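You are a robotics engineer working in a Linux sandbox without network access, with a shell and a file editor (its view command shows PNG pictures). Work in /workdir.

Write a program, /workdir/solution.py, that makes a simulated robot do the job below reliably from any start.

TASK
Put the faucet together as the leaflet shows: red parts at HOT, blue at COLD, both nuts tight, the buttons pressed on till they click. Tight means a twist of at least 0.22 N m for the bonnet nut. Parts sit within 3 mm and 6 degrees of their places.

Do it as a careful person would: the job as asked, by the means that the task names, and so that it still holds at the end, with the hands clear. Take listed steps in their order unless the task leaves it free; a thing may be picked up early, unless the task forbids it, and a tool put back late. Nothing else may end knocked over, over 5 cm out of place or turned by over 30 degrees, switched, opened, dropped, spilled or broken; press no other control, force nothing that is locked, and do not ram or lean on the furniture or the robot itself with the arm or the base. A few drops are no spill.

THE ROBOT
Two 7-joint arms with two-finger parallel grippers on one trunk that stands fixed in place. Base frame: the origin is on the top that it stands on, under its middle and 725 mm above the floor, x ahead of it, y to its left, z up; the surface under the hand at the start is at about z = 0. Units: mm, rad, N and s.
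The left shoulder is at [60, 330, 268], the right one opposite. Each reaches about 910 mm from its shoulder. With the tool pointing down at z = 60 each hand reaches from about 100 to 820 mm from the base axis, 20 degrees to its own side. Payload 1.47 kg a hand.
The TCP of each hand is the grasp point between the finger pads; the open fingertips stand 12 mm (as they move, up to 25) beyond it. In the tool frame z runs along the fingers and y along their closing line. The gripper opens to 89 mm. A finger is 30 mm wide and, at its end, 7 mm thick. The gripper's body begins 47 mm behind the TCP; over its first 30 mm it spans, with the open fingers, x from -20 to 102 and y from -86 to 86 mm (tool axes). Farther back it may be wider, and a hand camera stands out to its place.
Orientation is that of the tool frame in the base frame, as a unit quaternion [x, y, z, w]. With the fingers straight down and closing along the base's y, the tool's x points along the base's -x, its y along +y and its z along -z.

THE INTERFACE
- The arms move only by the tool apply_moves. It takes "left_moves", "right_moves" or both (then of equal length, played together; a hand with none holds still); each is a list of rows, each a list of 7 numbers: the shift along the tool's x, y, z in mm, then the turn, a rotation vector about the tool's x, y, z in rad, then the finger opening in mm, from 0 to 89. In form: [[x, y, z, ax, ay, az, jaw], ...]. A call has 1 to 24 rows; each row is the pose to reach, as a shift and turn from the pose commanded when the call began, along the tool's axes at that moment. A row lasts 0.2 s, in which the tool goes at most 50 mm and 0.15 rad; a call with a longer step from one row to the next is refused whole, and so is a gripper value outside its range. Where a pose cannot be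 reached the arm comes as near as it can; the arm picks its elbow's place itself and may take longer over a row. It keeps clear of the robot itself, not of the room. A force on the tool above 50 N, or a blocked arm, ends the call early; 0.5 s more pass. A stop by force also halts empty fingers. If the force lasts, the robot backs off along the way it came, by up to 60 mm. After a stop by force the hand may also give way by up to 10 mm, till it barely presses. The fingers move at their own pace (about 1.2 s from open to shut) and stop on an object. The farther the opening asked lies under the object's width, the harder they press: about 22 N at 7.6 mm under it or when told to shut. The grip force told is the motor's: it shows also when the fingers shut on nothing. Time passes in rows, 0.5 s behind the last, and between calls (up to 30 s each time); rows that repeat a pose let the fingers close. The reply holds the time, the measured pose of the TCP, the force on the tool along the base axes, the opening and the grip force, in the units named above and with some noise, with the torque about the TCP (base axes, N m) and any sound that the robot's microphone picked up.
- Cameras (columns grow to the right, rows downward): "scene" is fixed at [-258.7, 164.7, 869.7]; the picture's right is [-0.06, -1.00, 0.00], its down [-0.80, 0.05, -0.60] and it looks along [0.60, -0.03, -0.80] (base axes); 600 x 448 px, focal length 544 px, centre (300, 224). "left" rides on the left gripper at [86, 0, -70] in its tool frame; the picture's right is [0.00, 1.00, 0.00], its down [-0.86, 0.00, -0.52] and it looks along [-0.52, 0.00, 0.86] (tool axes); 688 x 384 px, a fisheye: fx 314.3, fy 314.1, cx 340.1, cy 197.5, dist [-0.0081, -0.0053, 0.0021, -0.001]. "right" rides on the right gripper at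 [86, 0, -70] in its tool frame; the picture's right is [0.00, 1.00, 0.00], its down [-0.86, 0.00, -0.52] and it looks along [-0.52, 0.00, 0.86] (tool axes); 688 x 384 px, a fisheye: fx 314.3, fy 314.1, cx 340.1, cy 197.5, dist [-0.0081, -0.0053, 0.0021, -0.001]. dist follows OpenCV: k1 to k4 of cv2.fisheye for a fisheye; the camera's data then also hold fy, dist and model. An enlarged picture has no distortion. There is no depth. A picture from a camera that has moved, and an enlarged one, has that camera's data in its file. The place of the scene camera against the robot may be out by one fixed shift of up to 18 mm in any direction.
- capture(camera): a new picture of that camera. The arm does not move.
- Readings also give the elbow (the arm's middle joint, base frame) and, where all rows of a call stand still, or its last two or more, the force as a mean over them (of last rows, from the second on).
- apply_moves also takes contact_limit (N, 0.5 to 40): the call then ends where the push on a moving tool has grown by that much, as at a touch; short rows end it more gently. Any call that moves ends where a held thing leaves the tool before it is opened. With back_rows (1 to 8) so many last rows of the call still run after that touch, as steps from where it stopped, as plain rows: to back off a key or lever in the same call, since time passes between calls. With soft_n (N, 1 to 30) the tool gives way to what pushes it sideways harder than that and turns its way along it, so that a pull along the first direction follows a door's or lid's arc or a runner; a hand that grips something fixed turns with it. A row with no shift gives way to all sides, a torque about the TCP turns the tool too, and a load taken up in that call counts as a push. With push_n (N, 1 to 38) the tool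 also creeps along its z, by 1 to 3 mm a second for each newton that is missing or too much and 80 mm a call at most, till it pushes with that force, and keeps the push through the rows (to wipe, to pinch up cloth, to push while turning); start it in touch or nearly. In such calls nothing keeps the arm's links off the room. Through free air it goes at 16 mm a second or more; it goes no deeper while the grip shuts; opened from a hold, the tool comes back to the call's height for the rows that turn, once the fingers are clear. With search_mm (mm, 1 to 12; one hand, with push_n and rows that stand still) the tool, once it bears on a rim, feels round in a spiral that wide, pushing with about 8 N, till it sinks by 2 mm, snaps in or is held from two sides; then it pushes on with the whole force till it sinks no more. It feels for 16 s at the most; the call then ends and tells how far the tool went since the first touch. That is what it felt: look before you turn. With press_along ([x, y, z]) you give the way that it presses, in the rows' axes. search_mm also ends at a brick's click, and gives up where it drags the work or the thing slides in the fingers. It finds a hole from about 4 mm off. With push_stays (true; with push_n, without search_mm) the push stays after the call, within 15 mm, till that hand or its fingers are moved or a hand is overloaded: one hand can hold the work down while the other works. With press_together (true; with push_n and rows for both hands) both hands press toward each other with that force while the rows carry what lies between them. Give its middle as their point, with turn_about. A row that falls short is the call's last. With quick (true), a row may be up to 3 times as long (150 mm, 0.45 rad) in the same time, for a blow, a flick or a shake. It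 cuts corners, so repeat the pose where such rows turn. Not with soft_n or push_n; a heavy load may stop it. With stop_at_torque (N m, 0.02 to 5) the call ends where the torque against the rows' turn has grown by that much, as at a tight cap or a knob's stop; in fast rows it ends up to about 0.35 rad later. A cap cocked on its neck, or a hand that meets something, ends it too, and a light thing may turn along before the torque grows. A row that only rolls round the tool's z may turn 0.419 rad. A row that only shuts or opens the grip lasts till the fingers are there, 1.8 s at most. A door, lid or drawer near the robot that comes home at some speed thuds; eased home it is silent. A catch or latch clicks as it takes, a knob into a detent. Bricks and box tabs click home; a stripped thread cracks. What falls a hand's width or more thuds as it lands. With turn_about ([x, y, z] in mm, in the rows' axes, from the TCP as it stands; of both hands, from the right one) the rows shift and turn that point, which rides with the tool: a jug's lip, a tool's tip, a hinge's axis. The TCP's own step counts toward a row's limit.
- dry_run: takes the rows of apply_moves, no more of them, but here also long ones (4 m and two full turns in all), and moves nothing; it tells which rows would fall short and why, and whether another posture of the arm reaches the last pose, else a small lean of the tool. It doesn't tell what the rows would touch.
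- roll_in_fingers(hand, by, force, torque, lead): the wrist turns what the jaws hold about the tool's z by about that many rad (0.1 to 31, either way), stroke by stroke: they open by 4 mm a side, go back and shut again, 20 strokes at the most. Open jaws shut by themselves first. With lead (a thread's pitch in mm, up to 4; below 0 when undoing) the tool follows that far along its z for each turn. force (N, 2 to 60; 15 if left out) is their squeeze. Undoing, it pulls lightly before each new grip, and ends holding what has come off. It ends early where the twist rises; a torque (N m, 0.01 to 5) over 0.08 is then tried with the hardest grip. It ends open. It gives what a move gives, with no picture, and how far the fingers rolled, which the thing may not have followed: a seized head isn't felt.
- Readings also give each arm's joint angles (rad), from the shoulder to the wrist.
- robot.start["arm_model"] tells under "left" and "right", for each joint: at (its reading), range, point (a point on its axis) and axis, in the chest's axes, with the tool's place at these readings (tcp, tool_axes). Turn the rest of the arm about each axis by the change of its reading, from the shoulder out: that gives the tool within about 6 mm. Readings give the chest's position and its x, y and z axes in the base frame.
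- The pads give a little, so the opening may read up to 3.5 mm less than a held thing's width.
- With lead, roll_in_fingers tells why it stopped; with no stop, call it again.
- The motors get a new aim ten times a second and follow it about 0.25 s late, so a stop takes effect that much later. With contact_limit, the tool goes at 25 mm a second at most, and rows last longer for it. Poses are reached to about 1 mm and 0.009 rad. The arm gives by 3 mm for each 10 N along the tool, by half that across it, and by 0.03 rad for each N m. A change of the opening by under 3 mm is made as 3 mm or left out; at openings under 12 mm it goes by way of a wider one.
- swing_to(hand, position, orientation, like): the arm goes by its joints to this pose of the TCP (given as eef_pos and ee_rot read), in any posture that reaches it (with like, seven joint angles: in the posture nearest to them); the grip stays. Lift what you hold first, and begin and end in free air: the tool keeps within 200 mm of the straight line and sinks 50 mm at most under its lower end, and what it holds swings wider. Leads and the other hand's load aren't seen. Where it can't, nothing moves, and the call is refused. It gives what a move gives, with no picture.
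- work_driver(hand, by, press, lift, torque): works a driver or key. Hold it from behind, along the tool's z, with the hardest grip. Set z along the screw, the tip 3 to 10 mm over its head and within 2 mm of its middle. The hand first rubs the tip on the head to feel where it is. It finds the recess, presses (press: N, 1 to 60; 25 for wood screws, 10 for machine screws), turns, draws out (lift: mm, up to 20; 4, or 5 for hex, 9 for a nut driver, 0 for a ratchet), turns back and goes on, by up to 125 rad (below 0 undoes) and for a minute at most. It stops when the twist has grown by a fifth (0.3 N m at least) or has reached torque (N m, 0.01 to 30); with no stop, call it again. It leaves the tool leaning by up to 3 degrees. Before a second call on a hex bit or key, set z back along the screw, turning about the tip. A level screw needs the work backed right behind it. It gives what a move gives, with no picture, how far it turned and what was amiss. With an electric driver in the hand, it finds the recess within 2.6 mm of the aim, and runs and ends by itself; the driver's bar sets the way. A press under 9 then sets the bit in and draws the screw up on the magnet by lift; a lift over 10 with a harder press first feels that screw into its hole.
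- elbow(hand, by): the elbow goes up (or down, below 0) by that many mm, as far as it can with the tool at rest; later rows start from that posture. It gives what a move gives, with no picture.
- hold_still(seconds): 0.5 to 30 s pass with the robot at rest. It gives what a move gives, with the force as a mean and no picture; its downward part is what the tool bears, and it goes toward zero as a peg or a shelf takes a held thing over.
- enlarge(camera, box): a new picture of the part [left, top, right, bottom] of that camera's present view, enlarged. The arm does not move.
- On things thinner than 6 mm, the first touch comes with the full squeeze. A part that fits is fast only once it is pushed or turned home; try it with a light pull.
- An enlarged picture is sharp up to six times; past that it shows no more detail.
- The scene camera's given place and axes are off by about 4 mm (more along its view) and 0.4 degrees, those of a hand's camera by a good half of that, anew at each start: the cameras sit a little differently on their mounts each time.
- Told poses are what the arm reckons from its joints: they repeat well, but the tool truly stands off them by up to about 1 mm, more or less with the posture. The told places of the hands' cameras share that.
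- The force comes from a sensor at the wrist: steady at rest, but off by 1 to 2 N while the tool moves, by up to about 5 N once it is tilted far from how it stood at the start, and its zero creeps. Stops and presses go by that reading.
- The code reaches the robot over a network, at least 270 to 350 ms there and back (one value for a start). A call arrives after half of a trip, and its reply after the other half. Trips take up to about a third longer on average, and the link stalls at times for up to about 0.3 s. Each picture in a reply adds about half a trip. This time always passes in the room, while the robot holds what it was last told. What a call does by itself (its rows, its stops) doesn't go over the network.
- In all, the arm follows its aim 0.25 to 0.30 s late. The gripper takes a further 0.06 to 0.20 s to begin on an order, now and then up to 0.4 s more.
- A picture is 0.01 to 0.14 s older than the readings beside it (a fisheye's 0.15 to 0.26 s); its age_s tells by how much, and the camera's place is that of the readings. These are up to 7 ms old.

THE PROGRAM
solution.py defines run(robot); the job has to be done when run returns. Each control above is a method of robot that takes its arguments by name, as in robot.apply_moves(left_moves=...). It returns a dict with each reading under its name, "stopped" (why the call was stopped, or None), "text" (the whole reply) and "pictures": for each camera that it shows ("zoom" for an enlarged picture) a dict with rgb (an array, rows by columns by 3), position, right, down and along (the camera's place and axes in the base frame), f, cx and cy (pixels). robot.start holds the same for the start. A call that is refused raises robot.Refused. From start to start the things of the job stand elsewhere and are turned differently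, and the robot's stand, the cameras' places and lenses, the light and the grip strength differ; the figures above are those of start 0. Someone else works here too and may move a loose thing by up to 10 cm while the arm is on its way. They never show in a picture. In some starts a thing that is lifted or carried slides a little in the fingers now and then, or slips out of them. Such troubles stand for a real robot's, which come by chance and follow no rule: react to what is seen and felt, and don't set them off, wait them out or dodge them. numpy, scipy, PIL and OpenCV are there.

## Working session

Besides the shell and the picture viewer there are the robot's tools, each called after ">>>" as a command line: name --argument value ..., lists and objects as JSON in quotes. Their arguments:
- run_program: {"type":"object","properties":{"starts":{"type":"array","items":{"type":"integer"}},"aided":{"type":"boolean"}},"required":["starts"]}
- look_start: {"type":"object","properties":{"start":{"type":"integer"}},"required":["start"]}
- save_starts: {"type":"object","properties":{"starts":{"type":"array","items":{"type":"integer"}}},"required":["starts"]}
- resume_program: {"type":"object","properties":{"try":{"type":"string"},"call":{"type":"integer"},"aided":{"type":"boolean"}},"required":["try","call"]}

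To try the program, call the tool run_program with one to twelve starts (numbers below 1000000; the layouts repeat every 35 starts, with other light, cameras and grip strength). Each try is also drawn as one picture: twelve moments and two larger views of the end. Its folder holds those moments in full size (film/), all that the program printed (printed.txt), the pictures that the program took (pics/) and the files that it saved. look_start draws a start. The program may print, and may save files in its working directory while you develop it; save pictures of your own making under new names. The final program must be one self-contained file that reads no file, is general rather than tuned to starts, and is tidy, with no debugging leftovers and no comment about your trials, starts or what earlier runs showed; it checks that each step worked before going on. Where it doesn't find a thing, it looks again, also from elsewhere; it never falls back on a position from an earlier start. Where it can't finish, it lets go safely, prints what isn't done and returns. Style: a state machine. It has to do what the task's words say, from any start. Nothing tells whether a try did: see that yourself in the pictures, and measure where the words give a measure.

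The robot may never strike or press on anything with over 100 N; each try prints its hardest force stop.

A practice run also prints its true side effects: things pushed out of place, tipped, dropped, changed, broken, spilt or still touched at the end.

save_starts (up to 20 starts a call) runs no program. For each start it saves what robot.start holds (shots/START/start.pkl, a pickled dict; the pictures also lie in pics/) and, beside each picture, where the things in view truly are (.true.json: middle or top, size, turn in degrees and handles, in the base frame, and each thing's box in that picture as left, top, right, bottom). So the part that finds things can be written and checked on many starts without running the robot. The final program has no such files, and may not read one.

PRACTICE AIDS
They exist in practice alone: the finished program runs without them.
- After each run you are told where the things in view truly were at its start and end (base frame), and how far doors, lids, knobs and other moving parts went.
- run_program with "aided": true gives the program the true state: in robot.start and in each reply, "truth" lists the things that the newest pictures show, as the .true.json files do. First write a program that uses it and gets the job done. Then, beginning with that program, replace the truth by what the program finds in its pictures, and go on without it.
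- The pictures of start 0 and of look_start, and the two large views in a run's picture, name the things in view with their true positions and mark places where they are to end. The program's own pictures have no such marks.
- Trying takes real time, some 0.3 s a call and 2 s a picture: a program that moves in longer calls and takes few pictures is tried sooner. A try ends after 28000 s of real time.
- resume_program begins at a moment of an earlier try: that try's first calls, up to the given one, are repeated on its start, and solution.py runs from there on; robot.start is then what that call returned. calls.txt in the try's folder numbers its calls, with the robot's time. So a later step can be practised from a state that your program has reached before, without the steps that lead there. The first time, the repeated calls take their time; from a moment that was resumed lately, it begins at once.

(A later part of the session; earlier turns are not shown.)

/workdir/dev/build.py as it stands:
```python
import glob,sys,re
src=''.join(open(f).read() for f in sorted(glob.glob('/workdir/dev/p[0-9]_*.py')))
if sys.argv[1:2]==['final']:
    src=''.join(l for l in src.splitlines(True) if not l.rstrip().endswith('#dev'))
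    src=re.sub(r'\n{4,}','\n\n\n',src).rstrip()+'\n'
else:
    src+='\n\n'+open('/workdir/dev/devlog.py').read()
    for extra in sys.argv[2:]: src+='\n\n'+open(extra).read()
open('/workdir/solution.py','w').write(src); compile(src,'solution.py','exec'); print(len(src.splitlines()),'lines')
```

```bash
cd /workdir/dev; mkdir -p v4; cp p?_*.py v4/; python3 build.py dev; cat x_drop.py | head -60
```

```text
2233 lines
def run(robot):
    job = Job(robot); job.survey()
    for _ in range(3):
        try: job.sight_seats(); break
        except Setback as e: note("SETBACK", e)
    bench = job.bench; rng = np.random.default_rng(int(abs(bench.block.origin[0]) * 7 + abs(bench.block.origin[1])))
    rec = dict(faucet=(bench.faucet.origin, bench.faucet.yaw), block=(bench.block.origin, bench.block.yaw), leaflet=(bench.leaflet.origin, bench.leaflet.yaw), drops=[])
    parts = list(bench.loose); rng.shuffle(parts)
    def things():
        T = robot.capture(camera="scene").get("truth", [])
        return T
    for part in parts:
        try:
            step = Step(part.kind, int(rng.choice([1, -1])) * (part.kind is not ROD), "HOT"); step.paint = part.paint
            job.steps.insert(0, step)
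            job.grasp = job.planner.best_grasp([part], step, job.arm, 1.5)
            if job.grasp is None: continue
            job.pick(); arm = job.arm
            f = rng.choice([rng.uniform(0, 1), rng.uniform(.6, 1), 1.0], p=[.4, .4, .2])
            seat = step.place(arm.faucet, 0); here = arm.tool.origin
            goal = Pose(at_height(here + f * (at_height(seat, here[2]) - here), max(here[2], 188 + 15 + (60 if part.kind in (CARTRIDGE, ROD) else 0))), arm.aim.axes)
            for k in range(8):
                g = goal.turned(k * math.pi / 4 * UP, goal.origin)
                if fits(arm, job.mover.room(), g, 60, 10): break
            else: g = arm.aim
            job.mover.travel(arm, g)
            arm.held = None; arm.jaw = min(89., arm.width + 12)
            d = unit(at_height(seat - here, 0) + 1e-3) * (rng.uniform(0, 35) if f < 1 else 0)
            arm.follow([g.moved(d * k) for k in (-1, -1, -.5, .5, 1.5)] if f < 1 else [g])
            note("DROPPED", part, g.origin, f)
            robot.hold_still(seconds=2)
            job.mover.rise(arm, 260)
            at = at_height(g.origin, 0)
            for a, tool in itertools.islice(job.mover.vantages(at, arm), 1):
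                job.mover.travel(a, tool); a.grip(89)
                r = robot.capture(camera=a.name); T = r.get("truth", [])
                key = {"cartridge": "cartridge", "nut": "nut", "handle": "handle", "button": "button", "rod": "rod"}[part.kind.name]
                known = [p.middle() for p in bench.loose] + [np.array(d["centre"]) for d in rec["drops"] if d["centre"] is not None]
                mine = [t for t in T + things() if key in t["name"] and (part.paint or "") in t["name"] and all(np.linalg.norm(t["centre"] - p) > 8 for p in known)]
                t = min(mine, key=lambda t: apart(t["centre"], at)) if mine else None
                note("LANDED", part, t and (t["centre"], t["tilt"], t["yaw"], bench.faucet.local(t["centre"]), apart(t["centre"], at)))
                entry = dict(kind=part.kind.name, paint=part.paint, centre=t and t["centre"], truth=t, all=T, at=at, wide=r["pictures"][a.name], arm=a.name, tool=(a.tool.origin, a.tool.axes), err=a.mount_error, zoom=None)
                if t:
                    a.enlarge(np.array(t["centre"], float), 90 if part.kind is ROD else 62); entry["zoom"] = _LOG["n"]
                rec["drops"].append(entry); pickle.dump(rec, open("drops.pkl", "wb"))
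        except (Setback, robot.Refused) as e:
            note("SETBACK", e)
            if job.arm and job.arm.held:
                with job.whatever_happens(): job.arm.let_go()
            with job.whatever_happens(): job.mover.rise(job.arm, 200)
    job.finish()
```

>>> run_program --starts '[3,5,6,8,10,12,13,14,15,16,18,19]' --aided true

```text
start 3: the program ran to its end; ended at 985 s after 320 calls; force stops 2, the hardest at 69 N; side effects: none; picture: runs/015_start3/film.png
truly, at the start (base frame, mm): red cartridge middle [313.0, -178.0, 34.0], turned -109.0 degrees; cross handle middle [777.0, -217.0, 12.0], turned -109.0 degrees; blue cartridge middle [180.0, 146.0, 34.0], turned -161.0 degrees; cross handle middle [319.0, -285.0, 12.0], turned 180.0 degrees; pop-up rod middle [263.0, 31.0, 45.0], turned -28.0 degrees; bonnet nut middle [477.0, -394.0, 7.0], turned -142.0 degrees; red index button middle [619.0, -217.0, 6.0], turned -60.0 degrees; bonnet nut middle [646.0, -390.0, 7.0], turned 60.0 degrees; blue index button middle [518.0, -419.0, 6.0], turned -135.0 degrees; leaflet middle [609.0, 32.0, 133.0], turned -55.0 degrees; drilled block middle [249.0, 4.0, 20.0], turned -28.0 degrees
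truly, at the end (base frame, mm): red cartridge middle [410.0, -85.0, 91.0], turned 135.0 degrees; cross handle middle [482.0, -156.0, 108.0], turned -45.0 degrees; blue cartridge middle [482.0, -156.0, 91.0], turned 135.0 degrees; cross handle middle [410.0, -85.0, 108.0], turned 135.0 degrees; pop-up rod middle [458.0, -108.0, 96.0], turned -73.0 degrees; bonnet nut middle [409.0, -84.0, 79.0], turned 171.0 degrees; red index button middle [410.0, -85.0, 126.0], turned 137.0 degrees; bonnet nut middle [482.0, -156.0, 79.0], turned 174.0 degrees; blue index button middle [482.0, -156.0, 126.0], turned -45.0 degrees; faucet grease jar middle [304.0, 445.0, 20.0], turned -45.0 degrees
Setback: the red cartridge left the fingers.
Setback: the blue cartridge needs another grip.
Setback: the nut at COLD didn't get tight.
Setback: the right arm's swing ended short: stopped (right hand): the force on the tool passed its limit at 69 N (the readings are from after the stop); the commanded pose is now the measured one.
Setback: the nut left the fingers.
Setback: the nut at COLD didn't get tight.
The faucet is put together.

start 5: the program ran to its end; ended at 683 s after 274 calls; force stops 0; side effects: none; picture: runs/015_start5/film.png
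truly, at the start (base frame, mm): red cartridge middle [244.0, -172.0, 34.0], turned 78.0 degrees; cross handle middle [315.0, -259.0, 12.0], turned -120.0 degrees; blue cartridge middle [214.0, -217.0, 34.0], turned 49.0 degrees; cross handle middle [287.0, -359.0, 12.0], turned 107.0 degrees; pop-up rod middle [195.0, 60.0, 45.0], turned -60.0 degrees; bonnet nut middle [437.0, -307.0, 7.0], turned -119.0 degrees; red index button middle [551.0, -265.0, 6.0], turned -151.0 degrees; bonnet nut middle [343.0, -476.0, 7.0], turned 89.0 degrees; blue index button middle [595.0, -334.0, 6.0], turned 9.0 degrees; leaflet middle [621.0, 43.0, 133.0], turned -47.0 degrees; drilled block middle [170.0, 45.0, 20.0], turned -60.0 degrees
truly, at the end (base frame, mm): red cartridge middle [339.0, -84.0, 91.0], turned -45.0 degrees; cross handle middle [339.0, -84.0, 108.0], turned -45.0 degrees; blue cartridge middle [411.0, -157.0, 91.0], turned -45.0 degrees; cross handle middle [411.0, -156.0, 108.0], turned -45.0 degrees; pop-up rod middle [387.0, -107.0, 96.0], turned -105.0 degrees; bonnet nut middle [411.0, -156.0, 79.0], turned -167.0 degrees; red index button middle [339.0, -84.0, 126.0], turned -46.0 degrees; bonnet nut middle [339.0, -84.0, 79.0], turned 56.0 degrees; blue index button middle [411.0, -157.0, 126.0], turned -46.0 degrees
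Setback: the handle left the fingers.
The faucet is put together.

start 6: the program ran to its end; ended at 673 s after 256 calls; force stops 0; side effects: none; picture: runs/015_start6/film.png
truly, at the start (base frame, mm): red cartridge middle [169.0, -165.0, 34.0], turned 174.0 degrees; cross handle middle [318.0, -350.0, 12.0], turned 90.0 degrees; blue cartridge middle [363.0, -2.0, 34.0], turned 171.0 degrees; cross handle middle [601.0, -259.0, 12.0], turned 156.0 degrees; pop-up rod middle [165.0, 80.0, 45.0], turned -26.0 degrees; bonnet nut middle [220.0, -237.0, 7.0], turned 61.0 degrees; red index button middle [428.0, -121.0, 6.0], turned -171.0 degrees; bonnet nut middle [415.0, -316.0, 7.0], turned -68.0 degrees; blue index button middle [462.0, -435.0, 6.0], turned 97.0 degrees; leaflet middle [612.0, -18.0, 133.0], turned -45.0 degrees
truly, at the end (base frame, mm): red cartridge middle [303.0, -120.0, 91.0], turned 135.0 degrees; cross handle middle [375.0, -191.0, 108.0], turned 135.0 degrees; blue cartridge middle [376.0, -191.0, 91.0], turned -45.0 degrees; cross handle middle [303.0, -119.0, 108.0], turned 135.0 degrees; pop-up rod middle [351.0, -144.0, 96.0], turned -86.0 degrees; bonnet nut middle [375.0, -192.0, 79.0], turned 120.0 degrees; red index button middle [303.0, -120.0, 126.0], turned 135.0 degrees; bonnet nut middle [303.0, -120.0, 79.0], turned -100.0 degrees; blue index button middle [376.0, -191.0, 126.0], turned -45.0 degrees
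Setback: the blue cartridge at COLD sits 4.0 mm high.
The faucet is put together.

start 8: the program ran to its end; ended at 698 s after 271 calls; force stops 0; side effects: none; picture: runs/015_start8/film.png
truly, at the start (base frame, mm): red cartridge middle [419.0, 410.0, 34.0], turned -144.0 degrees; cross handle middle [385.0, 288.0, 12.0], turned 103.0 degrees; blue cartridge middle [654.0, 426.0, 34.0], turned 154.0 degrees; cross handle middle [209.0, -169.0, 12.0], turned 134.0 degrees; pop-up rod middle [626.0, 257.0, 45.0], turned -130.0 degrees; bonnet nut middle [327.0, 165.0, 7.0], turned 11.0 degrees; red index button middle [374.0, -35.0, 6.0], turned 130.0 degrees; bonnet nut middle [290.0, 14.0, 7.0], turned 106.0 degrees; blue index button middle [248.0, -62.0, 6.0], turned 74.0 degrees; drilled block middle [603.0, 277.0, 20.0], turned -130.0 degrees; leaflet middle [675.0, 3.0, 133.0], turned -139.0 degrees
truly, at the end (base frame, mm): red cartridge middle [482.0, 156.0, 91.0], turned -136.0 degrees; cross handle middle [482.0, 156.0, 108.0], turned 44.0 degrees; blue cartridge middle [410.0, 84.0, 91.0], turned -135.0 degrees; cross handle middle [410.0, 84.0, 108.0], turned -135.0 degrees; pop-up rod middle [457.0, 108.0, 96.0], turned -85.0 degrees; bonnet nut middle [409.0, 84.0, 79.0], turned -97.0 degrees; red index button middle [482.0, 156.0, 126.0], turned -134.0 degrees; bonnet nut middle [482.0, 156.0, 79.0], turned 176.0 degrees; blue index button middle [410.0, 84.0, 126.0], turned -136.0 degrees; chrome polish bottle middle [318.0, -460.0, 85.0], turned -135.0 degrees
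Setback: the fingers didn't close on the blue button.
The faucet is put together.

start 10: the program ran to its end; ended at 668 s after 260 calls; force stops 0; side effects: none; picture: runs/015_start10/film.png
truly, at the start (base frame, mm): red cartridge middle [205.0, -259.0, 34.0], turned 104.0 degrees; cross handle middle [524.0, -82.0, 12.0], turned 152.0 degrees; blue cartridge middle [318.0, -52.0, 34.0], turned 80.0 degrees; cross handle middle [295.0, -308.0, 12.0], turned 54.0 degrees; pop-up rod middle [209.0, 30.0, 45.0], turned -66.0 degrees; bonnet nut middle [502.0, -318.0, 7.0], turned -161.0 degrees; red index button middle [582.0, -198.0, 6.0], turned -33.0 degrees; bonnet nut middle [608.0, -398.0, 7.0], turned -85.0 degrees; blue index button middle [680.0, -385.0, 6.0], turned 137.0 degrees; drilled block middle [181.0, 18.0, 20.0], turned -66.0 degrees; leaflet middle [615.0, 49.0, 133.0], turned -48.0 degrees
truly, at the end (base frame, mm): red cartridge middle [375.0, -120.0, 91.0], turned 135.0 degrees; cross handle middle [446.0, -191.0, 108.0], turned 135.0 degrees; blue cartridge middle [446.0, -191.0, 91.0], turned 135.0 degrees; cross handle middle [375.0, -120.0, 108.0], turned 135.0 degrees; pop-up rod middle [517.0, -29.0, 5.0], turned -85.0 degrees; bonnet nut middle [446.0, -192.0, 79.0], turned 144.0 degrees; red index button middle [375.0, -120.0, 126.0], turned -45.0 degrees; bonnet nut middle [374.0, -120.0, 79.0], turned -153.0 degrees; blue index button middle [446.0, -191.0, 126.0], turned -44.0 degrees
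Setback: the fingers didn't close on the nut.
The faucet is put together.

start 12: the program ran to its end; ended at 821 s after 339 calls; force stops 0; side effects: none; picture: runs/015_start12/film.png
truly, at the start (base frame, mm): red cartridge middle [192.0, 6.0, 34.0], turned 22.0 degrees; cross handle middle [469.0, 150.0, 12.0], turned 34.0 degrees; blue cartridge middle [331.0, -92.0, 34.0], turned -57.0 degrees; cross handle middle [803.0, -42.0, 12.0], turned 132.0 degrees; pop-up rod middle [184.0, -76.0, 45.0], turned -14.0 degrees; bonnet nut middle [560.0, -266.0, 7.0], turned 18.0 degrees; red index button middle [576.0, 56.0, 6.0], turned -17.0 degrees; bonnet nut middle [660.0, -180.0, 7.0], turned 83.0 degrees; blue index button middle [717.0, 194.0, 6.0], turned -91.0 degrees; leaflet middle [402.0, 330.0, 133.0], turned -1.0 degrees; drilled block middle [177.0, -105.0, 20.0], turned -14.0 degrees
truly, at the end (base frame, mm): red cartridge middle [349.0, 30.0, 91.0], turned 0.0 degrees; cross handle middle [350.0, 30.0, 108.0], turned 1.0 degrees; blue cartridge middle [451.0, 29.0, 91.0], turned -1.0 degrees; cross handle middle [451.0, 29.0, 108.0], turned 90.0 degrees; pop-up rod middle [400.0, 47.0, 96.0], turned 1.0 degrees; bonnet nut middle [349.0, 30.0, 79.0], turned 2.0 degrees; red index button middle [349.0, 30.0, 126.0], turned 8.0 degrees; bonnet nut middle [451.0, 30.0, 79.0], turned 52.0 degrees; blue index button middle [451.0, 29.0, 126.0], turned 1.0 degrees
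Setback: the blue button left the fingers.
The faucet is put together.

start 13: the program ran to its end; ended at 697 s after 285 calls; force stops 0; side effects: none; picture: runs/015_start13/film.png
truly, at the start (base frame, mm): red cartridge middle [205.0, 123.0, 34.0], turned 137.0 degrees; cross handle middle [330.0, -201.0, 12.0], turned 11.0 degrees; blue cartridge middle [237.0, 177.0, 34.0], turned -15.0 degrees; cross handle middle [101.0, -87.0, 12.0], turned -96.0 degrees; pop-up rod middle [574.0, 217.0, 45.0], turned -108.0 degrees; bonnet nut middle [158.0, 37.0, 7.0], turned -103.0 degrees; red index button middle [274.0, -71.0, 6.0], turned 151.0 degrees; bonnet nut middle [88.0, 122.0, 7.0], turned 172.0 degrees; blue index button middle [241.0, -95.0, 6.0], turned 25.0 degrees; leaflet middle [616.0, -78.0, 133.0], turned -131.0 degrees; drilled block middle [545.0, 226.0, 20.0], turned -108.0 degrees
truly, at the end (base frame, mm): red cartridge middle [411.0, 85.0, 91.0], turned -135.0 degrees; cross handle middle [339.0, 14.0, 108.0], turned -45.0 degrees; blue cartridge middle [339.0, 14.0, 91.0], turned 45.0 degrees; cross handle middle [411.0, 85.0, 108.0], turned -45.0 degrees; pop-up rod middle [386.0, 37.0, 96.0], turned -108.0 degrees; bonnet nut middle [411.0, 85.0, 79.0], turned -49.0 degrees; red index button middle [411.0, 85.0, 126.0], turned -118.0 degrees; bonnet nut middle [339.0, 13.0, 79.0], turned 112.0 degrees; blue index button middle [339.0, 14.0, 126.0], turned -133.0 degrees; chrome polish bottle middle [247.0, -530.0, 85.0], turned -135.0 degrees
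Setback: the nut left the fingers.
Setback: the handle left the fingers.
The faucet is put together.

start 14: the program ran to its end; ended at 635 s after 243 calls; force stops 0; side effects: none; picture: runs/015_start14/film.png
truly, at the start (base frame, mm): red cartridge middle [300.0, 51.0, 34.0], turned 147.0 degrees; cross handle middle [575.0, -530.0, 12.0], turned -61.0 degrees; blue cartridge middle [363.0, 71.0, 34.0], turned -54.0 degrees; cross handle middle [789.0, -302.0, 12.0], turned 28.0 degrees; pop-up rod middle [198.0, -19.0, 45.0], turned -29.0 degrees; bonnet nut middle [536.0, -357.0, 7.0], turned 139.0 degrees; red index button middle [590.0, -192.0, 6.0], turned -15.0 degrees; bonnet nut middle [604.0, -295.0, 7.0], turned -10.0 degrees; blue index button middle [724.0, -261.0, 6.0], turned 24.0 degrees; leaflet middle [582.0, 102.0, 133.0], turned -58.0 degrees; drilled block middle [184.0, -45.0, 20.0], turned -29.0 degrees
truly, at the end (base frame, mm): red cartridge middle [410.0, -84.0, 91.0], turned 135.0 degrees; cross handle middle [410.0, -84.0, 108.0], turned -45.0 degrees; blue cartridge middle [482.0, -156.0, 91.0], turned -45.0 degrees; cross handle middle [482.0, -156.0, 108.0], turned -45.0 degrees; pop-up rod middle [457.0, -108.0, 96.0], turned -134.0 degrees; bonnet nut middle [409.0, -84.0, 79.0], turned 77.0 degrees; red index button middle [410.0, -84.0, 126.0], turned 135.0 degrees; bonnet nut middle [482.0, -156.0, 79.0], turned -72.0 degrees; blue index button middle [482.0, -156.0, 126.0], turned -45.0 degrees; faucet grease jar middle [304.0, 445.0, 20.0], turned -45.0 degrees; leaflet middle [582.0, 102.0, 133.0], turned -58.0 degrees
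The faucet is put together.

start 15: the program ran to its end; ended at 688 s after 253 calls; force stops 0; side effects: none; picture: runs/015_start15/film.png
truly, at the start (base frame, mm): red cartridge middle [511.0, 279.0, 34.0], turned 150.0 degrees; cross handle middle [271.0, -30.0, 12.0], turned 28.0 degrees; blue cartridge middle [625.0, 449.0, 34.0], turned 85.0 degrees; cross handle middle [359.0, -182.0, 12.0], turned 146.0 degrees; pop-up rod middle [706.0, 212.0, 45.0], turned -141.0 degrees; bonnet nut middle [258.0, 228.0, 7.0], turned 159.0 degrees; red index button middle [298.0, 34.0, 6.0], turned 55.0 degrees; bonnet nut middle [224.0, 85.0, 7.0], turned -137.0 degrees; blue index button middle [231.0, -183.0, 6.0], turned 114.0 degrees; leaflet middle [679.0, -37.0, 133.0], turned -135.0 degrees; drilled block middle [687.0, 236.0, 20.0], turned -141.0 degrees
truly, at the end (base frame, mm): red cartridge middle [482.0, 156.0, 91.0], turned -135.0 degrees; cross handle middle [410.0, 83.0, 108.0], turned 46.0 degrees; blue cartridge middle [410.0, 84.0, 91.0], turned 45.0 degrees; cross handle middle [482.0, 156.0, 108.0], turned 135.0 degrees; pop-up rod middle [457.0, 108.0, 96.0], turned -156.0 degrees; bonnet nut middle [409.0, 84.0, 79.0], turned 113.0 degrees; red index button middle [482.0, 156.0, 126.0], turned 45.0 degrees; bonnet nut middle [482.0, 156.0, 79.0], turned -50.0 degrees; blue index button middle [410.0, 84.0, 126.0], turned -135.0 degrees
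Setback: the fingers didn't close on the handle.
The faucet is put together.

start 16: the program ran to its end; ended at 720 s after 273 calls; force stops 0; side effects: none; picture: runs/015_start16/film.png
truly, at the start (base frame, mm): red cartridge middle [216.0, -30.0, 34.0], turned 63.0 degrees; cross handle middle [239.0, -277.0, 12.0], turned -77.0 degrees; blue cartridge middle [380.0, -84.0, 34.0], turned -78.0 degrees; cross handle middle [302.0, -516.0, 12.0], turned -3.0 degrees; pop-up rod middle [161.0, -101.0, 45.0], turned -45.0 degrees; bonnet nut middle [497.0, -355.0, 7.0], turned -94.0 degrees; red index button middle [453.0, -176.0, 6.0], turned -173.0 degrees; bonnet nut middle [476.0, -564.0, 7.0], turned 34.0 degrees; blue index button middle [592.0, -343.0, 6.0], turned 101.0 degrees; leaflet middle [558.0, -11.0, 133.0], turned -45.0 degrees
truly, at the end (base frame, mm): red cartridge middle [339.0, -155.0, 91.0], turned -45.0 degrees; cross handle middle [411.0, -226.0, 108.0], turned -45.0 degrees; blue cartridge middle [411.0, -226.0, 91.0], turned 135.0 degrees; cross handle middle [340.0, -154.0, 108.0], turned -45.0 degrees; pop-up rod middle [387.0, -179.0, 96.0], turned -90.0 degrees; bonnet nut middle [339.0, -155.0, 79.0], turned -157.0 degrees; red index button middle [339.0, -155.0, 126.0], turned 135.0 degrees; bonnet nut middle [411.0, -227.0, 79.0], turned -6.0 degrees; blue index button middle [411.0, -226.0, 126.0], turned -45.0 degrees; faucet grease jar middle [233.0, 375.0, 20.0], turned -45.0 degrees
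Setback: the blue cartridge at COLD sits 3.7 mm high.
The faucet is put together.

start 18: the program ran to its end; ended at 638 s after 239 calls; force stops 0; side effects: none; picture: runs/015_start18/film.png
truly, at the start (base frame, mm): red cartridge middle [659.0, 354.0, 34.0], turned 38.0 degrees; cross handle middle [256.0, 271.0, 12.0], turned 36.0 degrees; blue cartridge middle [647.0, 290.0, 34.0], turned -41.0 degrees; cross handle middle [260.0, -149.0, 12.0], turned -106.0 degrees; pop-up rod middle [588.0, 252.0, 45.0], turned -118.0 degrees; bonnet nut middle [247.0, -5.0, 7.0], turned 26.0 degrees; red index button middle [317.0, -61.0, 6.0], turned 127.0 degrees; bonnet nut middle [86.0, -53.0, 7.0], turned 122.0 degrees; blue index button middle [282.0, -40.0, 6.0], turned -48.0 degrees; leaflet middle [583.0, -3.0, 133.0], turned -130.0 degrees; drilled block middle [561.0, 266.0, 20.0], turned -118.0 degrees
truly, at the end (base frame, mm): red cartridge middle [411.0, 156.0, 91.0], turned 45.0 degrees; cross handle middle [339.0, 83.0, 108.0], turned -45.0 degrees; blue cartridge middle [338.0, 84.0, 91.0], turned -136.0 degrees; cross handle middle [411.0, 155.0, 108.0], turned 45.0 degrees; pop-up rod middle [387.0, 108.0, 96.0], turned -72.0 degrees; bonnet nut middle [411.0, 156.0, 79.0], turned 115.0 degrees; red index button middle [411.0, 156.0, 126.0], turned 44.0 degrees; bonnet nut middle [339.0, 84.0, 79.0], turned -135.0 degrees; blue index button middle [338.0, 84.0, 126.0], turned -135.0 degrees; chrome polish bottle middle [247.0, -460.0, 85.0], turned -135.0 degrees
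The faucet is put together.

start 19: the program ran to its end; ended at 646 s after 254 calls; force stops 0; side effects: none; picture: runs/015_start19/film.png
truly, at the start (base frame, mm): red cartridge middle [575.0, 194.0, 34.0], turned -76.0 degrees; cross handle middle [382.0, -69.0, 12.0], turned -3.0 degrees; blue cartridge middle [226.0, -19.0, 34.0], turned -35.0 degrees; cross handle middle [179.0, -153.0, 12.0], turned 143.0 degrees; pop-up rod middle [504.0, 228.0, 45.0], turned -132.0 degrees; bonnet nut middle [239.0, 180.0, 7.0], turned -146.0 degrees; red index button middle [236.0, -116.0, 6.0], turned -175.0 degrees; bonnet nut middle [101.0, -7.0, 7.0], turned 81.0 degrees; blue index button middle [302.0, -165.0, 6.0], turned -121.0 degrees; drilled block middle [481.0, 248.0, 20.0], turned -132.0 degrees; leaflet middle [605.0, -89.0, 133.0], turned -138.0 degrees
truly, at the end (base frame, mm): red cartridge middle [411.0, 85.0, 91.0], turned -135.0 degrees; cross handle middle [339.0, 14.0, 108.0], turned 45.0 degrees; blue cartridge middle [339.0, 13.0, 91.0], turned -135.0 degrees; cross handle middle [411.0, 85.0, 108.0], turned -45.0 degrees; pop-up rod middle [388.0, 37.0, 96.0], turned -72.0 degrees; bonnet nut middle [411.0, 85.0, 79.0], turned -124.0 degrees; red index button middle [411.0, 85.0, 126.0], turned -134.0 degrees; bonnet nut middle [339.0, 13.0, 79.0], turned -58.0 degrees; blue index button middle [339.0, 13.0, 126.0], turned -134.0 degrees; chrome polish bottle middle [247.0, -530.0, 85.0], turned -135.0 degrees
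The faucet is put together.
```

```bash
cd /workdir/dev; python3 summ.py '015_*' | cut -c1-230
```

```text
== 015_start10  668.0 
   3.8 stranger [268.53 409.17  40.  ] 3444.82
   3.8 stranger [270.67 401.52  40.  ] 3127.64
   50.7 calib res 0.57 7
   53.4 calib res 0.61 9
   104.8 insert red cartridge at HOT | excess 22.70
   108.9 insert red cartridge at HOT | excess after search -0.30
   145.7 insert blue cartridge at COLD | excess 17.20
   152.1 insert blue cartridge at COLD | excess after search 0.74
   183.0 pick nut at HOT | SETBACK the fingers didn't close on the nut
   475.8 insert handle at HOT | carried [ 0.93 -0.76  0.  ] [-0.   -0.    0.34]
   481.2 insert handle at HOT | excess 26.21
   490.0 insert handle at HOT | excess after search -0.20
   565.3 insert red button at HOT | excess 3.00
   568.5 insert red button at HOT | excess after search -1.30
   644.0 insert rod at the middle | off 6.1 TRUTH expected [ 425.47 -147.57  191.92] yaw -135.2 [('pop-up rod', [422.0, -143.0, 190.0], 174.0, 0)]
   644.0 insert rod at the middle | carried [-0.01  0.37 -1.96] [ 0.   8.3 -0. ]
   655.7 check rod at the middle | off 8.4 TRUTH expected [ 422.12 -143.66   96.  ] yaw -135.2 [('pop-up rod', [416.0, -138.0, 95.0], 172.0, 12)]
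   665.1 check rod at the middle | ['heard: thud']
   felt -0.20 -0.40 0.07 0.17 -0.43 -0.21 -0.10 -0.30 -0.50 | turned ["turned None | ['fingers rolled: 16.93']", ': 1.972', "turned None | ['fingers rolled: 17.279']", ': 1.885']
== 015_start12  820.4 
   3.9 stranger [-92.54 322.85  40.  ] 2941.73
   45.2 calib res 0.73 8
   130.9 insert blue cartridge at COLD | steady 0.52 [-1.1   0.88 -0.  ]
   130.9 insert blue cartridge at COLD | carried [-0.01  0.93  4.55] [-0.    0.18  0.  ]
   315.3 insert nut at COLD | carried [-0.31 -1.51  0.  ] [0. 0. 0.]
   446.7 insert handle at HOT | off 2.4 TRUTH expected [349.31  29.76 162.4 ] yaw -0.1 [('red cartridge', [349.0, 30.0, 91.0], 0.0, 0), ('cross handle', [347.0, 30.0, 162.0], 0.0, 0), ('bonnet nut', [349.0, 30.
   508.5 insert handle at COLD | steady 0.37 [ 1.92 -0.82  0.  ]
   508.5 insert handle at COLD | carried [-0.02 -0.74  3.84] [ 0.02  0.89 -0.55]
   515.6 insert handle at COLD | excess 27.36
   519.8 insert handle at COLD | excess after search 0.46
   586.1 insert blue button at COLD | stopped (left hand): the held thing left the tool; the commanded pose is now the measured one ['heard: thud']
   586.1 insert blue button at COLD | SETBACK the blue button left the fingers
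   606.9 pick blue button at COLD | gripped 0.99 [2.22 0.88 0.  ]
   627.7 pick blue button at COLD | gripped 1.00 [ 2.09  0.74 -0.  ]
   669.0 pick blue button at COLD | gripped 0.99 [2.2  0.74 0.  ]
   754.4 insert blue button at COLD | carried [-1.69  0.24  0.  ] [0. 0. 0.]
   761.2 insert blue button at COLD | excess 1.89
   763.2 insert blue button at COLD | excess after search -1.10
   felt -0.50 0.30 -0.44 -0.68 -0.81 -0.63 -0.60 -0.00 0.40 | turned ["turned None | ['fingers rolled: 17.453']", ': 1.484', "turned None | ['fingers rolled: 17.802']", 'd: 2.81']
== 015_start13  697.2 
   67.7 calib res 0.52 7
   89.4 insert red cartridge at HOT | carried [ 0.4   1.58 -0.  ] [0. 0. 0.]
   127.9 insert blue cartridge at COLD | steady 0.57 [-1.46  0.63  0.  ]
   127.9 insert blue cartridge at COLD | carried [0.   0.62 3.93] [-0.   -0.28  0.  ]
   134.9 insert blue cartridge at COLD | excess 16.17
   153.6 insert blue cartridge at COLD | excess after search -1.31
   182.4 insert nut at HOT | carried [ 1.11  0.93 -0.  ] [0. 0. 0.]
   296.5 pick nut at COLD | stopped in row 5 (right hand): the held thing left the tool; the commanded pose is now the measured one []
   296.5 pick nut at COLD | SETBACK the nut left the fingers
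   467.1 insert handle at HOT | stopped (right hand): the held thing left the tool; the commanded pose is now the measured one
   467.1 insert handle at HOT | SETBACK the handle left the fingers
   595.6 insert red button at HOT | excess 2.80
   599.9 insert red button at HOT | excess after search -1.10
   674.7 insert rod at the middle | carried [-1.22  0.07  0.  ] [0. 0. 0.]
   felt -0.20 -0.30 -0.14 0.26 -0.21 -0.21 -0.20 -0.00 -0.10 | turned [': 18.85', "turned None | ['fingers rolled: 18.326']", ': 0.698']
== 015_start14  634.6 
   3.6 stranger [305.07 443.71  40.  ] 3326.07
   3.6 stranger [301.94 442.49  40.  ] 3026.20
   39.3 calib res 0.88 8
   117.5 insert blue cartridge at COLD | carried [-0.   -0.19  4.31] [ 0.   -0.94  0.  ]
   124.2 insert blue cartridge at COLD | excess 21.17
   127.8 insert blue cartridge at COLD | excess after search -0.42
   437.3 insert handle at HOT | steady 0.27 [0.43 0.17 0.  ]
   437.3 insert handle at HOT | carried [0.02 0.07 5.41] [-0.    1.15  0.16]
   610.2 insert rod at the middle | carried [-0.92 -1.14  0.  ] [0. 0. 0.]
   felt -0.40 -0.30 -0.03 -0.17 -0.60 -0.32 -0.30 -0.20 0.10 | turned ["turned None | ['fingers rolled: 16.93']", ': 2.321', "turned None | ['fingers rolled: 17.279']", 'd: 1.92']
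== 015_start15  687.6 
   3.9 stranger [ 309.56 -545.69   40.  ] 1941.55
   61.5 calib res 0.54 8
   101.8 insert red cartridge at HOT | carried [-0.71  0.95  0.  ] [0. 0. 0.]
   139.9 insert blue cartridge at COLD | off 3.8 TRUTH expected [409.35  81.56 182.66] yaw 45.4 [('blue cartridge', [411.0, 84.0, 185.0], 45.0, 0)]
   139.9 insert blue cartridge at COLD | carried [0.01 0.59 2.04] [-0.   -4.58 -0.  ]
   146.9 insert blue cartridge at COLD | excess 21.41
   160.2 insert blue cartridge at COLD | excess after search -2.27
   192.7 insert nut at HOT | carried [-1.53  0.53  0.  ] [0. 0. 0.]
   340.5 insert nut at COLD | carried [ 1.13 -1.43 -0.  ] [0. 0. 0.]
   468.5 pick handle at HOT | SETBACK the fingers didn't close on the handle
   536.4 insert handle at COLD | excess 25.20
   545.6 insert handle at COLD | excess after search -1.21
   577.2 insert red button at HOT | carried [-1.09 -0.04  0.  ] [0. 0. 0.]
   621.8 insert blue button at COLD | carried [-1.81  1.07  0.  ] [0. 0. 0.]
   628.6 insert blue button at COLD | excess 2.90
   631.3 insert blue button at COLD | excess after search -1.20
   661.4 insert rod at the middle | carried [-1.44  1.09  0.  ] [0. 0. 0.]
   felt -0.90 -0.80 -0.73 -0.23 -0.71 -0.43 -0.50 -0.90 -0.70 | turned ["turned None | ['fingers rolled: 19.792']", ': 0.017', "turned None | ['fingers rolled: 19.024']", ': 0.157']
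== 015_start16  719.9 
   9.1 stranger [236.55 373.28  40.  ] 3344.76
   9.1 stranger [235.81 363.47  40.  ] 2933.92
   122.7 insert red cartridge at HOT | carried [-0.39  0.95 -0.  ] [0. 0. 0.]
   164.4 insert blue cartridge at COLD | excess 4.50
   181.9 insert blue cartridge at COLD | excess after search 4.41
   186.7 check blue cartridge at COLD | off 4.4 TRUTH expected [ 410.07 -226.98   90.7 ] yaw -45.2 [('blue cartridge', [411.0, -227.0, 95.0], -135.0, 0)]
   195.1 check blue cartridge at COLD | SETBACK the blue cartridge at COLD sits 3.7 mm high
   379.2 insert nut at COLD | carried [ 1.31 -0.25 -0.  ] [0. 0. 0.]
   515.9 insert handle at HOT | excess 27.70
   520.7 insert handle at HOT | excess after search 0.09
   697.0 insert rod at the middle | carried [-1.1  -0.48  0.  ] [0. 0. 0.]
   felt -0.40 3.70 -0.40 -0.23 -0.43 -0.42 -0.51 -0.50 -0.50 -0.20 | turned ["turned None | ['fingers rolled: 17.802']", ': 1.082', "turned None | ['fingers rolled: 17.279']", ': 1.501']
== 015_start18  638.0 
   74.1 calib res 0.87 8
   94.2 insert red cartridge at HOT | off 2.9 TRUTH expected [409.42 156.22 182.78] yaw 45.1 [('red cartridge', [412.0, 156.0, 184.0], 45.0, 0)]
   94.2 insert red cartridge at HOT | carried [-0.01 -0.6   1.83] [-0.    0.62 -0.  ]
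   101.3 insert red cartridge at HOT | excess 20.08
   105.2 insert red cartridge at HOT | excess after search -2.13
   135.6 insert blue cartridge at COLD | carried [1.1  1.67 0.  ] [0. 0. 0.]
   173.5 insert nut at HOT | carried [ 0.64 -1.78 -0.  ] [0. 0. 0.]
   307.0 insert nut at COLD | carried [ 1.9  -0.71  0.  ] [0. 0. 0.]
   321.0 insert nut at COLD | excess 2.70
   336.2 insert nut at COLD | excess after search -4.19
   457.6 insert handle at HOT | carried [-1.25 -2.08  0.  ] [-0.   -0.    0.08]
   582.7 insert blue button at COLD | excess 2.20
   584.7 insert blue button at COLD | excess after search -1.20
   felt 0.60 0.20 0.47 0.27 0.18 -0.53 -0.50 -0.60 0.50 | turned ["turned None | ['fingers rolled: 16.406']", ': 2.304', ' 18.989']
== 015_start19  645.7 
   70.1 calib res 0.58 7
   72.8 calib res 0.66 9
   128.6 insert blue cartridge at COLD | carried [-1.07  0.58 -0.  ] [0. 0. 0.]
   309.3 insert nut at COLD | carried [-1.76  0.05 -0.  ] [0. 0. 0.]
   442.2 insert handle at HOT | carried [ 1.75  0.21 -0.  ] [ 0.   -0.    0.14]
   544.8 insert red button at HOT | carried [ 0.99  0.02 -0.  ] [0. 0. 0.]
   felt -0.40 0.20 -0.04 0.06 -0.43 -0.31 -0.30 -0.10 0.30 | turned [': 18.85', "turned None | ['fingers rolled: 16.93']", ': 1.902']
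== 015_start3  985.2 
   8.8 stranger [303.46 443.53  40.  ] 3357.90
   8.8 stranger [301.22 447.58  40.  ] 3062.48
   50.7 calib res 0.42 8
   90.9 pick red cartridge at HOT | stopped in row 5 (right hand): the held thing left the tool; the commanded pose is now the measured one []
   90.9 pick red cartridge at HOT | SETBACK the red cartridge left the fingers
   114.6 insert red cartridge at HOT | carried [ 0.27 -1.28 -0.  ] [0. 0. 0.]
   119.6 insert red cartridge at HOT | excess 22.40
   128.8 insert red cartridge at HOT | excess after search 0.97
   149.2 pick blue cartridge at COLD | SETBACK the blue cartridge needs another grip
   177.0 insert blue cartridge at COLD | excess 22.50
   181.0 insert blue cartridge at COLD | excess after search -0.20
   350.7 insert nut at COLD | excess 5.30
   368.1 insert nut at COLD | excess after search 1.60
   537.5 loosen nut at COLD | SETBACK the nut at COLD didn't get tight
   554.2 pick nut at COLD | stopped in row 4 (right hand): the force on the tool passed its limit at 50 N (the readings are from after the stop); the commanded pose is now the measured one ['stops so far: 1, the hardest at 50 N'
   555.5 insert nut at COLD | stopped (right hand): the force on the tool passed its limit at 69 N (the readings are from after the stop); the commanded pose is now the measured one ['stops so far: 2, the hardest at 69 N']
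   555.5 insert nut at COLD | SETBACK the right arm's swing ended short: stopped (right hand): the force on the tool passed its limit at 69 N (the readings are from after the stop)
   556.8 recover nut at COLD | stopped in row 3 (right hand): the held thing left the tool; the commanded pose is now the measured one ['stops so far: 2, the hardest at 69 N']
   556.8 recover nut at COLD | SETBACK the nut left the fingers
   557.8 check nut at COLD | ['stops so far: 2, the hardest at 69 N']
   557.8 check nut at COLD | off 4.3 TRUTH expected [ 481.91 -155.94   79.75] yaw -135.0 [('blue cartridge', [482.0, -156.0, 91.0], 135.0, 0), ('bonnet nut', [482.0, -156.0, 84.0], -5.0, 0)]
   559.9 check nut at COLD | ['stops so far: 2, the hardest at 69 N']
   561.0 check nut at COLD | ['stops so far: 2, the hardest at 69 N']
   564.6 check nut at COLD | ['stops so far: 2, the hardest at 69 N']
   566.2 check nut at COLD | ['stops so far: 2, the hardest at 69 N']
   567.6 loosen nut at COLD | ['stops so far: 2, the hardest at 69 N']
   572.9 loosen nut at COLD | ['stops so far: 2, the hardest at 69 N']
   617.3 loosen nut at COLD | ['stops so far: 2, the hardest at 69 N']
   617.3 loosen nut at COLD | SETBACK the nut at COLD didn't get tight
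   618.4 recover nut at COLD | ['stops so far: 2, the hardest at 69 N']
   623.6 pick nut at COLD | ['stops so far: 2, the hardest at 69 N']
   625.0 pick nut at COLD | ['stops so far: 2, the hardest at 69 N']
   628.8 pick nut at COLD | ['stops so far: 2, the hardest at 69 N']
   631.0 pick nut at COLD | ['stops so far: 2, the hardest at 69 N']
   633.3 pick nut at COLD | ['stops so far: 2, the hardest at 69 N']
   633.3 insert nut at COLD | steady 0.47 [-0.78 -0.37 -0.  ]
   633.3 insert nut at COLD | off 3.3 TRUTH expected [ 481.13 -155.12  141.1 ] yaw -119.9 [('blue cartridge', [482.0, -156.0, 91.0], 135.0, 0), ('bonnet nut', [483.0, -157.0, 143.0], -151.0, 1)]
   633.3 insert nut at COLD | carried [-0.   -0.39  9.25] [ 0.   -1.81 -0.  ]
   637.6 insert nut at COLD | ['stops so far: 2, the hardest at 69 N']
   643.4 insert nut at COLD | ['stops so far: 2, the hardest at 69 N']
   643.4 insert nut at COLD | excess 4.05
   649.6 insert nut at COLD | excess after search -2.95
   650.7 insert nut at COLD | ['stops so far: 2, the hardest at 69 N']
   651.9 tighten nut at COLD | ['stops so far: 2, the hardest at 69 N']
   653.7 tighten nut at COLD | ['stops so far: 2, the hardest at 69 N']
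   655.2 tighten nut at COLD | ['stops so far: 2, the hardest at 69 N']
   748.2 check nut at COLD | ['stops so far: 2, the hardest at 69 N']
   750.3 check nut at COLD | ['stops so far: 2, the hardest at 69 N']
   751.3 check nut at COLD | ['stops so far: 2, the hardest at 69 N']
   755.5 check nut at COLD | ['stops so far: 2, the hardest at 69 N']
   757.1 check nut at COLD | ['stops so far: 2, the hardest at 69 N']
   758.9 pick handle at HOT | ['stops so far: 2, the hardest at 69 N']
   761.5 pick handle at HOT | ['stops so far: 2, the hardest at 69 N']
   763.1 pick handle at HOT | ['stops so far: 2, the hardest at 69 N']
   768.2 pick handle at HOT | ['stops so far: 2, the hardest at 69 N']
   770.4 pick handle at HOT | ['stops so far: 2, the hardest at 69 N']
   772.7 pick handle at HOT | ['stops so far: 2, the hardest at 69 N']
   774.2 insert handle at HOT | ['stops so far: 2, the hardest at 69 N']
   776.5 insert handle at HOT | ['stops so far: 2, the hardest at 69 N']
   778.5 insert handle at HOT | ['stops so far: 2, the hardest at 69 N']
   781.4 insert handle at HOT | ['stops so far: 2, the hardest at 69 N']
   781.4 insert handle at HOT | excess 26.50
   790.3 insert handle at HOT | excess after search 0.20
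   791.3 insert handle at HOT | ['stops so far: 2, the hardest at 69 N']
   792.7 check handle at HOT | ['stops so far: 2, the hardest at 69 N']
   794.4 check handle at HOT | ['stops so far: 2, the hardest at 69 N']
   796.7 check handle at HOT | ['stops so far: 2, the hardest at 69 N']
   797.7 check handle at HOT | ['stops so far: 2, the hardest at 69 N']
   802.0 check handle at HOT | ['stops so far: 2, the hardest at 69 N']
   803.5 check handle at HOT | ['stops so far: 2, the hardest at 69 N']
   805.7 pick handle at COLD | ['stops so far: 2, the hardest at 69 N']
   808.4 pick handle at COLD | ['stops so far: 2, the hardest at 69 N']
   811.0 pick handle at COLD | ['stops so far: 2, the hardest at 69 N']
   816.8 pick handle at COLD | ['stops so far: 2, the hardest at 69 N']
   819.0 pick handle at COLD | ['stops so far: 2, the hardest at 69 N']
   821.3 pick handle at COLD | ['stops so far: 2, the hardest at 69 N']
   825.6 set_down handle at COLD | ['stops so far: 2, the hardest at 69 N']
   829.7 set_down handle at COLD | ['stops so far: 2, the hardest at 69 N']
   831.1 set_down handle at COLD | ['stops so far: 2, the hardest at 69 N']
   832.8 set_down handle at COLD | ['stops so far: 2, the hardest at 69 N']
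   834.2 pick handle at COLD | ['stops so far: 2, the hardest at 69 N']
   839.2 pick handle at COLD | ['stops so far: 2, the hardest at 69 N']
   841.4 pick handle at COLD | ['stops so far: 2, the hardest at 69 N']
   843.7 pick handle at COLD | ['stops so far: 2, the hardest at 69 N']
   844.9 insert handle at COLD | ['stops so far: 2, the hardest at 69 N']
   847.2 insert handle at COLD | ['stops so far: 2, the hardest at 69 N']
   849.2 insert handle at COLD | ['stops so far: 2, the hardest at 69 N']
   854.3 insert handle at COLD | ['stops so far: 2, the hardest at 69 N']
   855.7 check handle at COLD | ['stops so far: 2, the hardest at 69 N']
   857.4 check handle at COLD | ['stops so far: 2, the hardest at 69 N']
   859.6 check handle at COLD | ['stops so far: 2, the hardest at 69 N']
   860.7 check handle at COLD | ['stops so far: 2, the hardest at 69 N']
   864.8 check handle at COLD | ['stops so far: 2, the hardest at 69 N']
   866.2 check handle at COLD | ['stops so far: 2, the hardest at 69 N']
   868.0 pick red button at HOT | ['stops so far: 2, the hardest at 69 N']
   870.5 pick red button at HOT | ['stops so far: 2, the hardest at 69 N']
   875.2 pick red button at HOT | ['stops so far: 2, the hardest at 69 N']
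   876.8 pick red button at HOT | ['stops so far: 2, the hardest at 69 N']
   879.1 pick red button at HOT | ['stops so far: 2, the hardest at 69 N']
   883.5 insert red button at HOT | ['stops so far: 2, the hardest at 69 N']
   884.7 insert red button at HOT | ['stops so far: 2, the hardest at 69 N']
   884.7 insert red button at HOT | carried [1.   0.28 0.  ] [0. 0. 0.]
   886.7 insert red button at HOT | ['stops so far: 2, the hardest at 69 N']
   890.0 insert red button at HOT | ['stops so far: 2, the hardest at 69 N']
   890.0 insert red button at HOT | excess 2.90
   893.0 insert red button at HOT | excess after search -0.08
   894.0 insert red button at HOT | ['stops so far: 2, the hardest at 69 N']
   895.4 check red button at HOT | ['stops so far: 2, the hardest at 69 N']
   896.9 check red button at HOT | ['stops so far: 2, the hardest at 69 N']
   899.0 check red button at HOT | ['stops so far: 2, the hardest at 69 N']
   900.0 check red button at HOT | ['stops so far: 2, the hardest at 69 N']
   904.1 check red button at HOT | ['stops so far: 2, the hardest at 69 N']
   905.5 check red button at HOT | ['stops so far: 2, the hardest at 69 N']
   907.2 pick blue button at COLD | ['stops so far: 2, the hardest at 69 N']
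   909.9 pick blue button at COLD | ['stops so far: 2, the hardest at 69 N']
   912.2 pick blue button at COLD | ['stops so far: 2, the hardest at 69 N']
   917.0 pick blue button at COLD | ['stops so far: 2, the hardest at 69 N']
   918.4 pick blue button at COLD | ['stops so far: 2, the hardest at 69 N']
   920.7 pick blue button at COLD | ['stops so far: 2, the hardest at 69 N']
   922.9 insert blue button at COLD | ['stops so far: 2, the hardest at 69 N']
   924.3 insert blue button at COLD | ['stops so far: 2, the hardest at 69 N']
   926.3 insert blue button at COLD | ['stops so far: 2, the hardest at 69 N']
   929.8 insert blue button at COLD | ['stops so far: 2, the hardest at 69 N']
   929.8 insert blue button at COLD | excess 2.80
   932.7 insert blue button at COLD | excess after search -0.90
   933.7 insert blue button at COLD | ['stops so far: 2, the hardest at 69 N']
   935.1 check blue button at COLD | ['stops so far: 2, the hardest at 69 N']
   936.6 check blue button at COLD | ['stops so far: 2, the hardest at 69 N']
   938.7 check blue button at COLD | ['stops so far: 2, the hardest at 69 N']
   939.7 check blue button at COLD | ['stops so far: 2, the hardest at 69 N']
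   943.8 check blue button at COLD | ['stops so far: 2, the hardest at 69 N']
   945.3 check blue button at COLD | ['stops so far: 2, the hardest at 69 N']
   947.0 pick rod at the middle | ['stops so far: 2, the hardest at 69 N']
   948.4 pick rod at the middle | ['stops so far: 2, the hardest at 69 N']
   950.5 pick rod at the middle | ['stops so far: 2, the hardest at 69 N']
   954.9 pick rod at the middle | ['stops so far: 2, the hardest at 69 N']
   956.3 pick rod at the middle | ['stops so far: 2, the hardest at 69 N']
   958.6 pick rod at the middle | ['stops so far: 2, the hardest at 69 N']
   961.2 insert rod at the middle | ['stops so far: 2, the hardest at 69 N']
   963.2 insert rod at the middle | ['stops so far: 2, the hardest at 69 N']
   963.2 insert rod at the middle | carried [-1.26 -0.51 -0.  ] [0. 0. 0.]
   965.4 insert rod at the middle | ['stops so far: 2, the hardest at 69 N']
   970.9 insert rod at the middle | ['stops so far: 2, the hardest at 69 N']
   972.3 check rod at the middle | ['stops so far: 2, the hardest at 69 N']
   974.0 check rod at the middle | ['stops so far: 2, the hardest at 69 N']
   976.0 check rod at the middle | ['stops so far: 2, the hardest at 69 N']
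   977.2 check rod at the middle | ['stops so far: 2, the hardest at 69 N']
   981.4 check rod at the middle | ['stops so far: 2, the hardest at 69 N']
   982.8 check rod at the middle | ['stops so far: 2, the hardest at 69 N']
   985.2 finish [] | ['stops so far: 2, the hardest at 69 N']
   felt 1.20 1.20 1.16 1.96 5.85 1.36 1.07 0.89 0.90 1.00 1.40 | turned ["turned None | ['fingers rolled: 16.93']", ': 2.304', ' 15.987', "turned None | ['fingers rolled: -16.232']", "turned it has come off its thread and is still
== 015_start5  682.4 
   8.7 stranger [231.18 441.69  40.  ] 3383.36
   8.7 stranger [236.53 439.3   40.  ] 2998.49
   99.3 insert red cartridge at HOT | carried [ 0.   -0.09  0.93] [ 0.   -0.39 -0.  ]
   106.6 insert red cartridge at HOT | excess 15.87
   113.8 insert red cartridge at HOT | excess after search -0.71
   459.5 insert handle at HOT | excess 27.00
   465.0 insert handle at HOT | excess after search -0.01
   517.6 insert handle at COLD | stopped (right hand): the held thing left the tool; the commanded pose is now the measured one
   517.6 insert handle at COLD | SETBACK the handle left the fingers
   547.6 insert handle at COLD | excess 27.31
   552.1 insert handle at COLD | excess after search 0.31
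   626.7 insert blue button at COLD | excess 2.20
   629.2 insert blue button at COLD | excess after search -1.10
   felt 0.10 0.20 -0.13 0.07 -0.21 -0.23 -0.30 -0.30 0.30 | turned ["turned None | ['fingers rolled: 16.93']", 'd: 1.92', "turned None | ['fingers rolled: 17.104']", ': 1.902']
== 015_start6  672.7 
   8.8 stranger [199.96 405.57  40.  ] 3362.60
   8.8 stranger [192.2  406.25  40.  ] 3122.42
   77.9 calib res 0.72 8
   80.6 calib res 0.78 10
   141.0 insert blue cartridge at COLD | carried [ 0.01 -0.29  2.45] [0.   0.75 0.  ]
   149.7 insert blue cartridge at COLD | excess 2.15
   157.1 insert blue cartridge at COLD | excess after search 2.58
   161.9 check blue cartridge at COLD | off 4.4 TRUTH expected [ 374.27 -191.84   90.7 ] yaw -44.9 [('blue cartridge', [375.0, -191.0, 95.0], 45.0, 0)]
   170.7 check blue cartridge at COLD | SETBACK the blue cartridge at COLD sits 4.0 mm high
   felt -0.20 4.00 -0.30 0.06 -0.14 -0.31 -0.63 -0.10 -0.50 0.10 | turned ["turned None | ['fingers rolled: 17.628']", ': 1.484', "turned None | ['fingers rolled: 19.024']", ': 0.017']
== 015_start8  697.6 
   83.5 calib res 0.92 8
   111.8 insert red cartridge at HOT | excess 21.35
   120.7 insert red cartridge at HOT | excess after search 0.17
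   154.2 insert blue cartridge at COLD | carried [0.   1.22 0.79] [-0.    0.31 -0.  ]
   161.7 insert blue cartridge at COLD | excess 16.51
   170.2 insert blue cartridge at COLD | excess after search -0.38
   201.5 insert nut at HOT | carried [0.25 1.33 0.  ] [0. 0. 0.]
   209.8 insert nut at HOT | excess 2.50
   218.4 insert nut at HOT | excess after search -0.50
   329.4 set_down nut at COLD | steady 0.56 [-0.4   0.29 -0.  ]
   329.4 set_down nut at COLD | off 2.5 TRUTH expected [322.27 171.98 138.25] yaw -45.0 [('bonnet nut', [320.0, 173.0, 138.0], 17.0, 20)]
   329.4 set_down nut at COLD | carried [0.22 0.12 1.56] [-0.   19.72  0.  ]
   366.9 insert nut at COLD | excess 3.20
   375.5 insert nut at COLD | excess after search -0.40
   484.6 insert handle at HOT | carried [ 1.11 -1.47  0.  ] [0. 0. 0.]
   491.8 insert handle at HOT | excess 26.49
   495.6 insert handle at HOT | excess after search -0.10
   528.6 insert handle at COLD | carried [0.67 1.18 0.  ] [-0. -0.  0.]
   567.4 insert red button at HOT | carried [ 1.55  0.96 -0.  ] [0. 0. 0.]
   605.1 pick blue button at COLD | SETBACK the fingers didn't close on the blue button
   632.1 insert blue button at COLD | carried [ 0.52  1.21 -0.  ] [0. 0. 0.]
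   671.0 insert rod at the middle | off 2.3 TRUTH expected [458.81 109.   191.44] yaw -15.1 [('pop-up rod', [457.0, 109.0, 190.0], -145.0, 0)]
   671.0 insert rod at the middle | carried [-0.   -0.05 -1.73] [ 0.   -1.34 -0.  ]
   felt -0.10 0.00 0.16 -0.14 -0.13 -0.12 -0.00 -0.00 0.10 | turned [' 18.658', ' 18.832']
```

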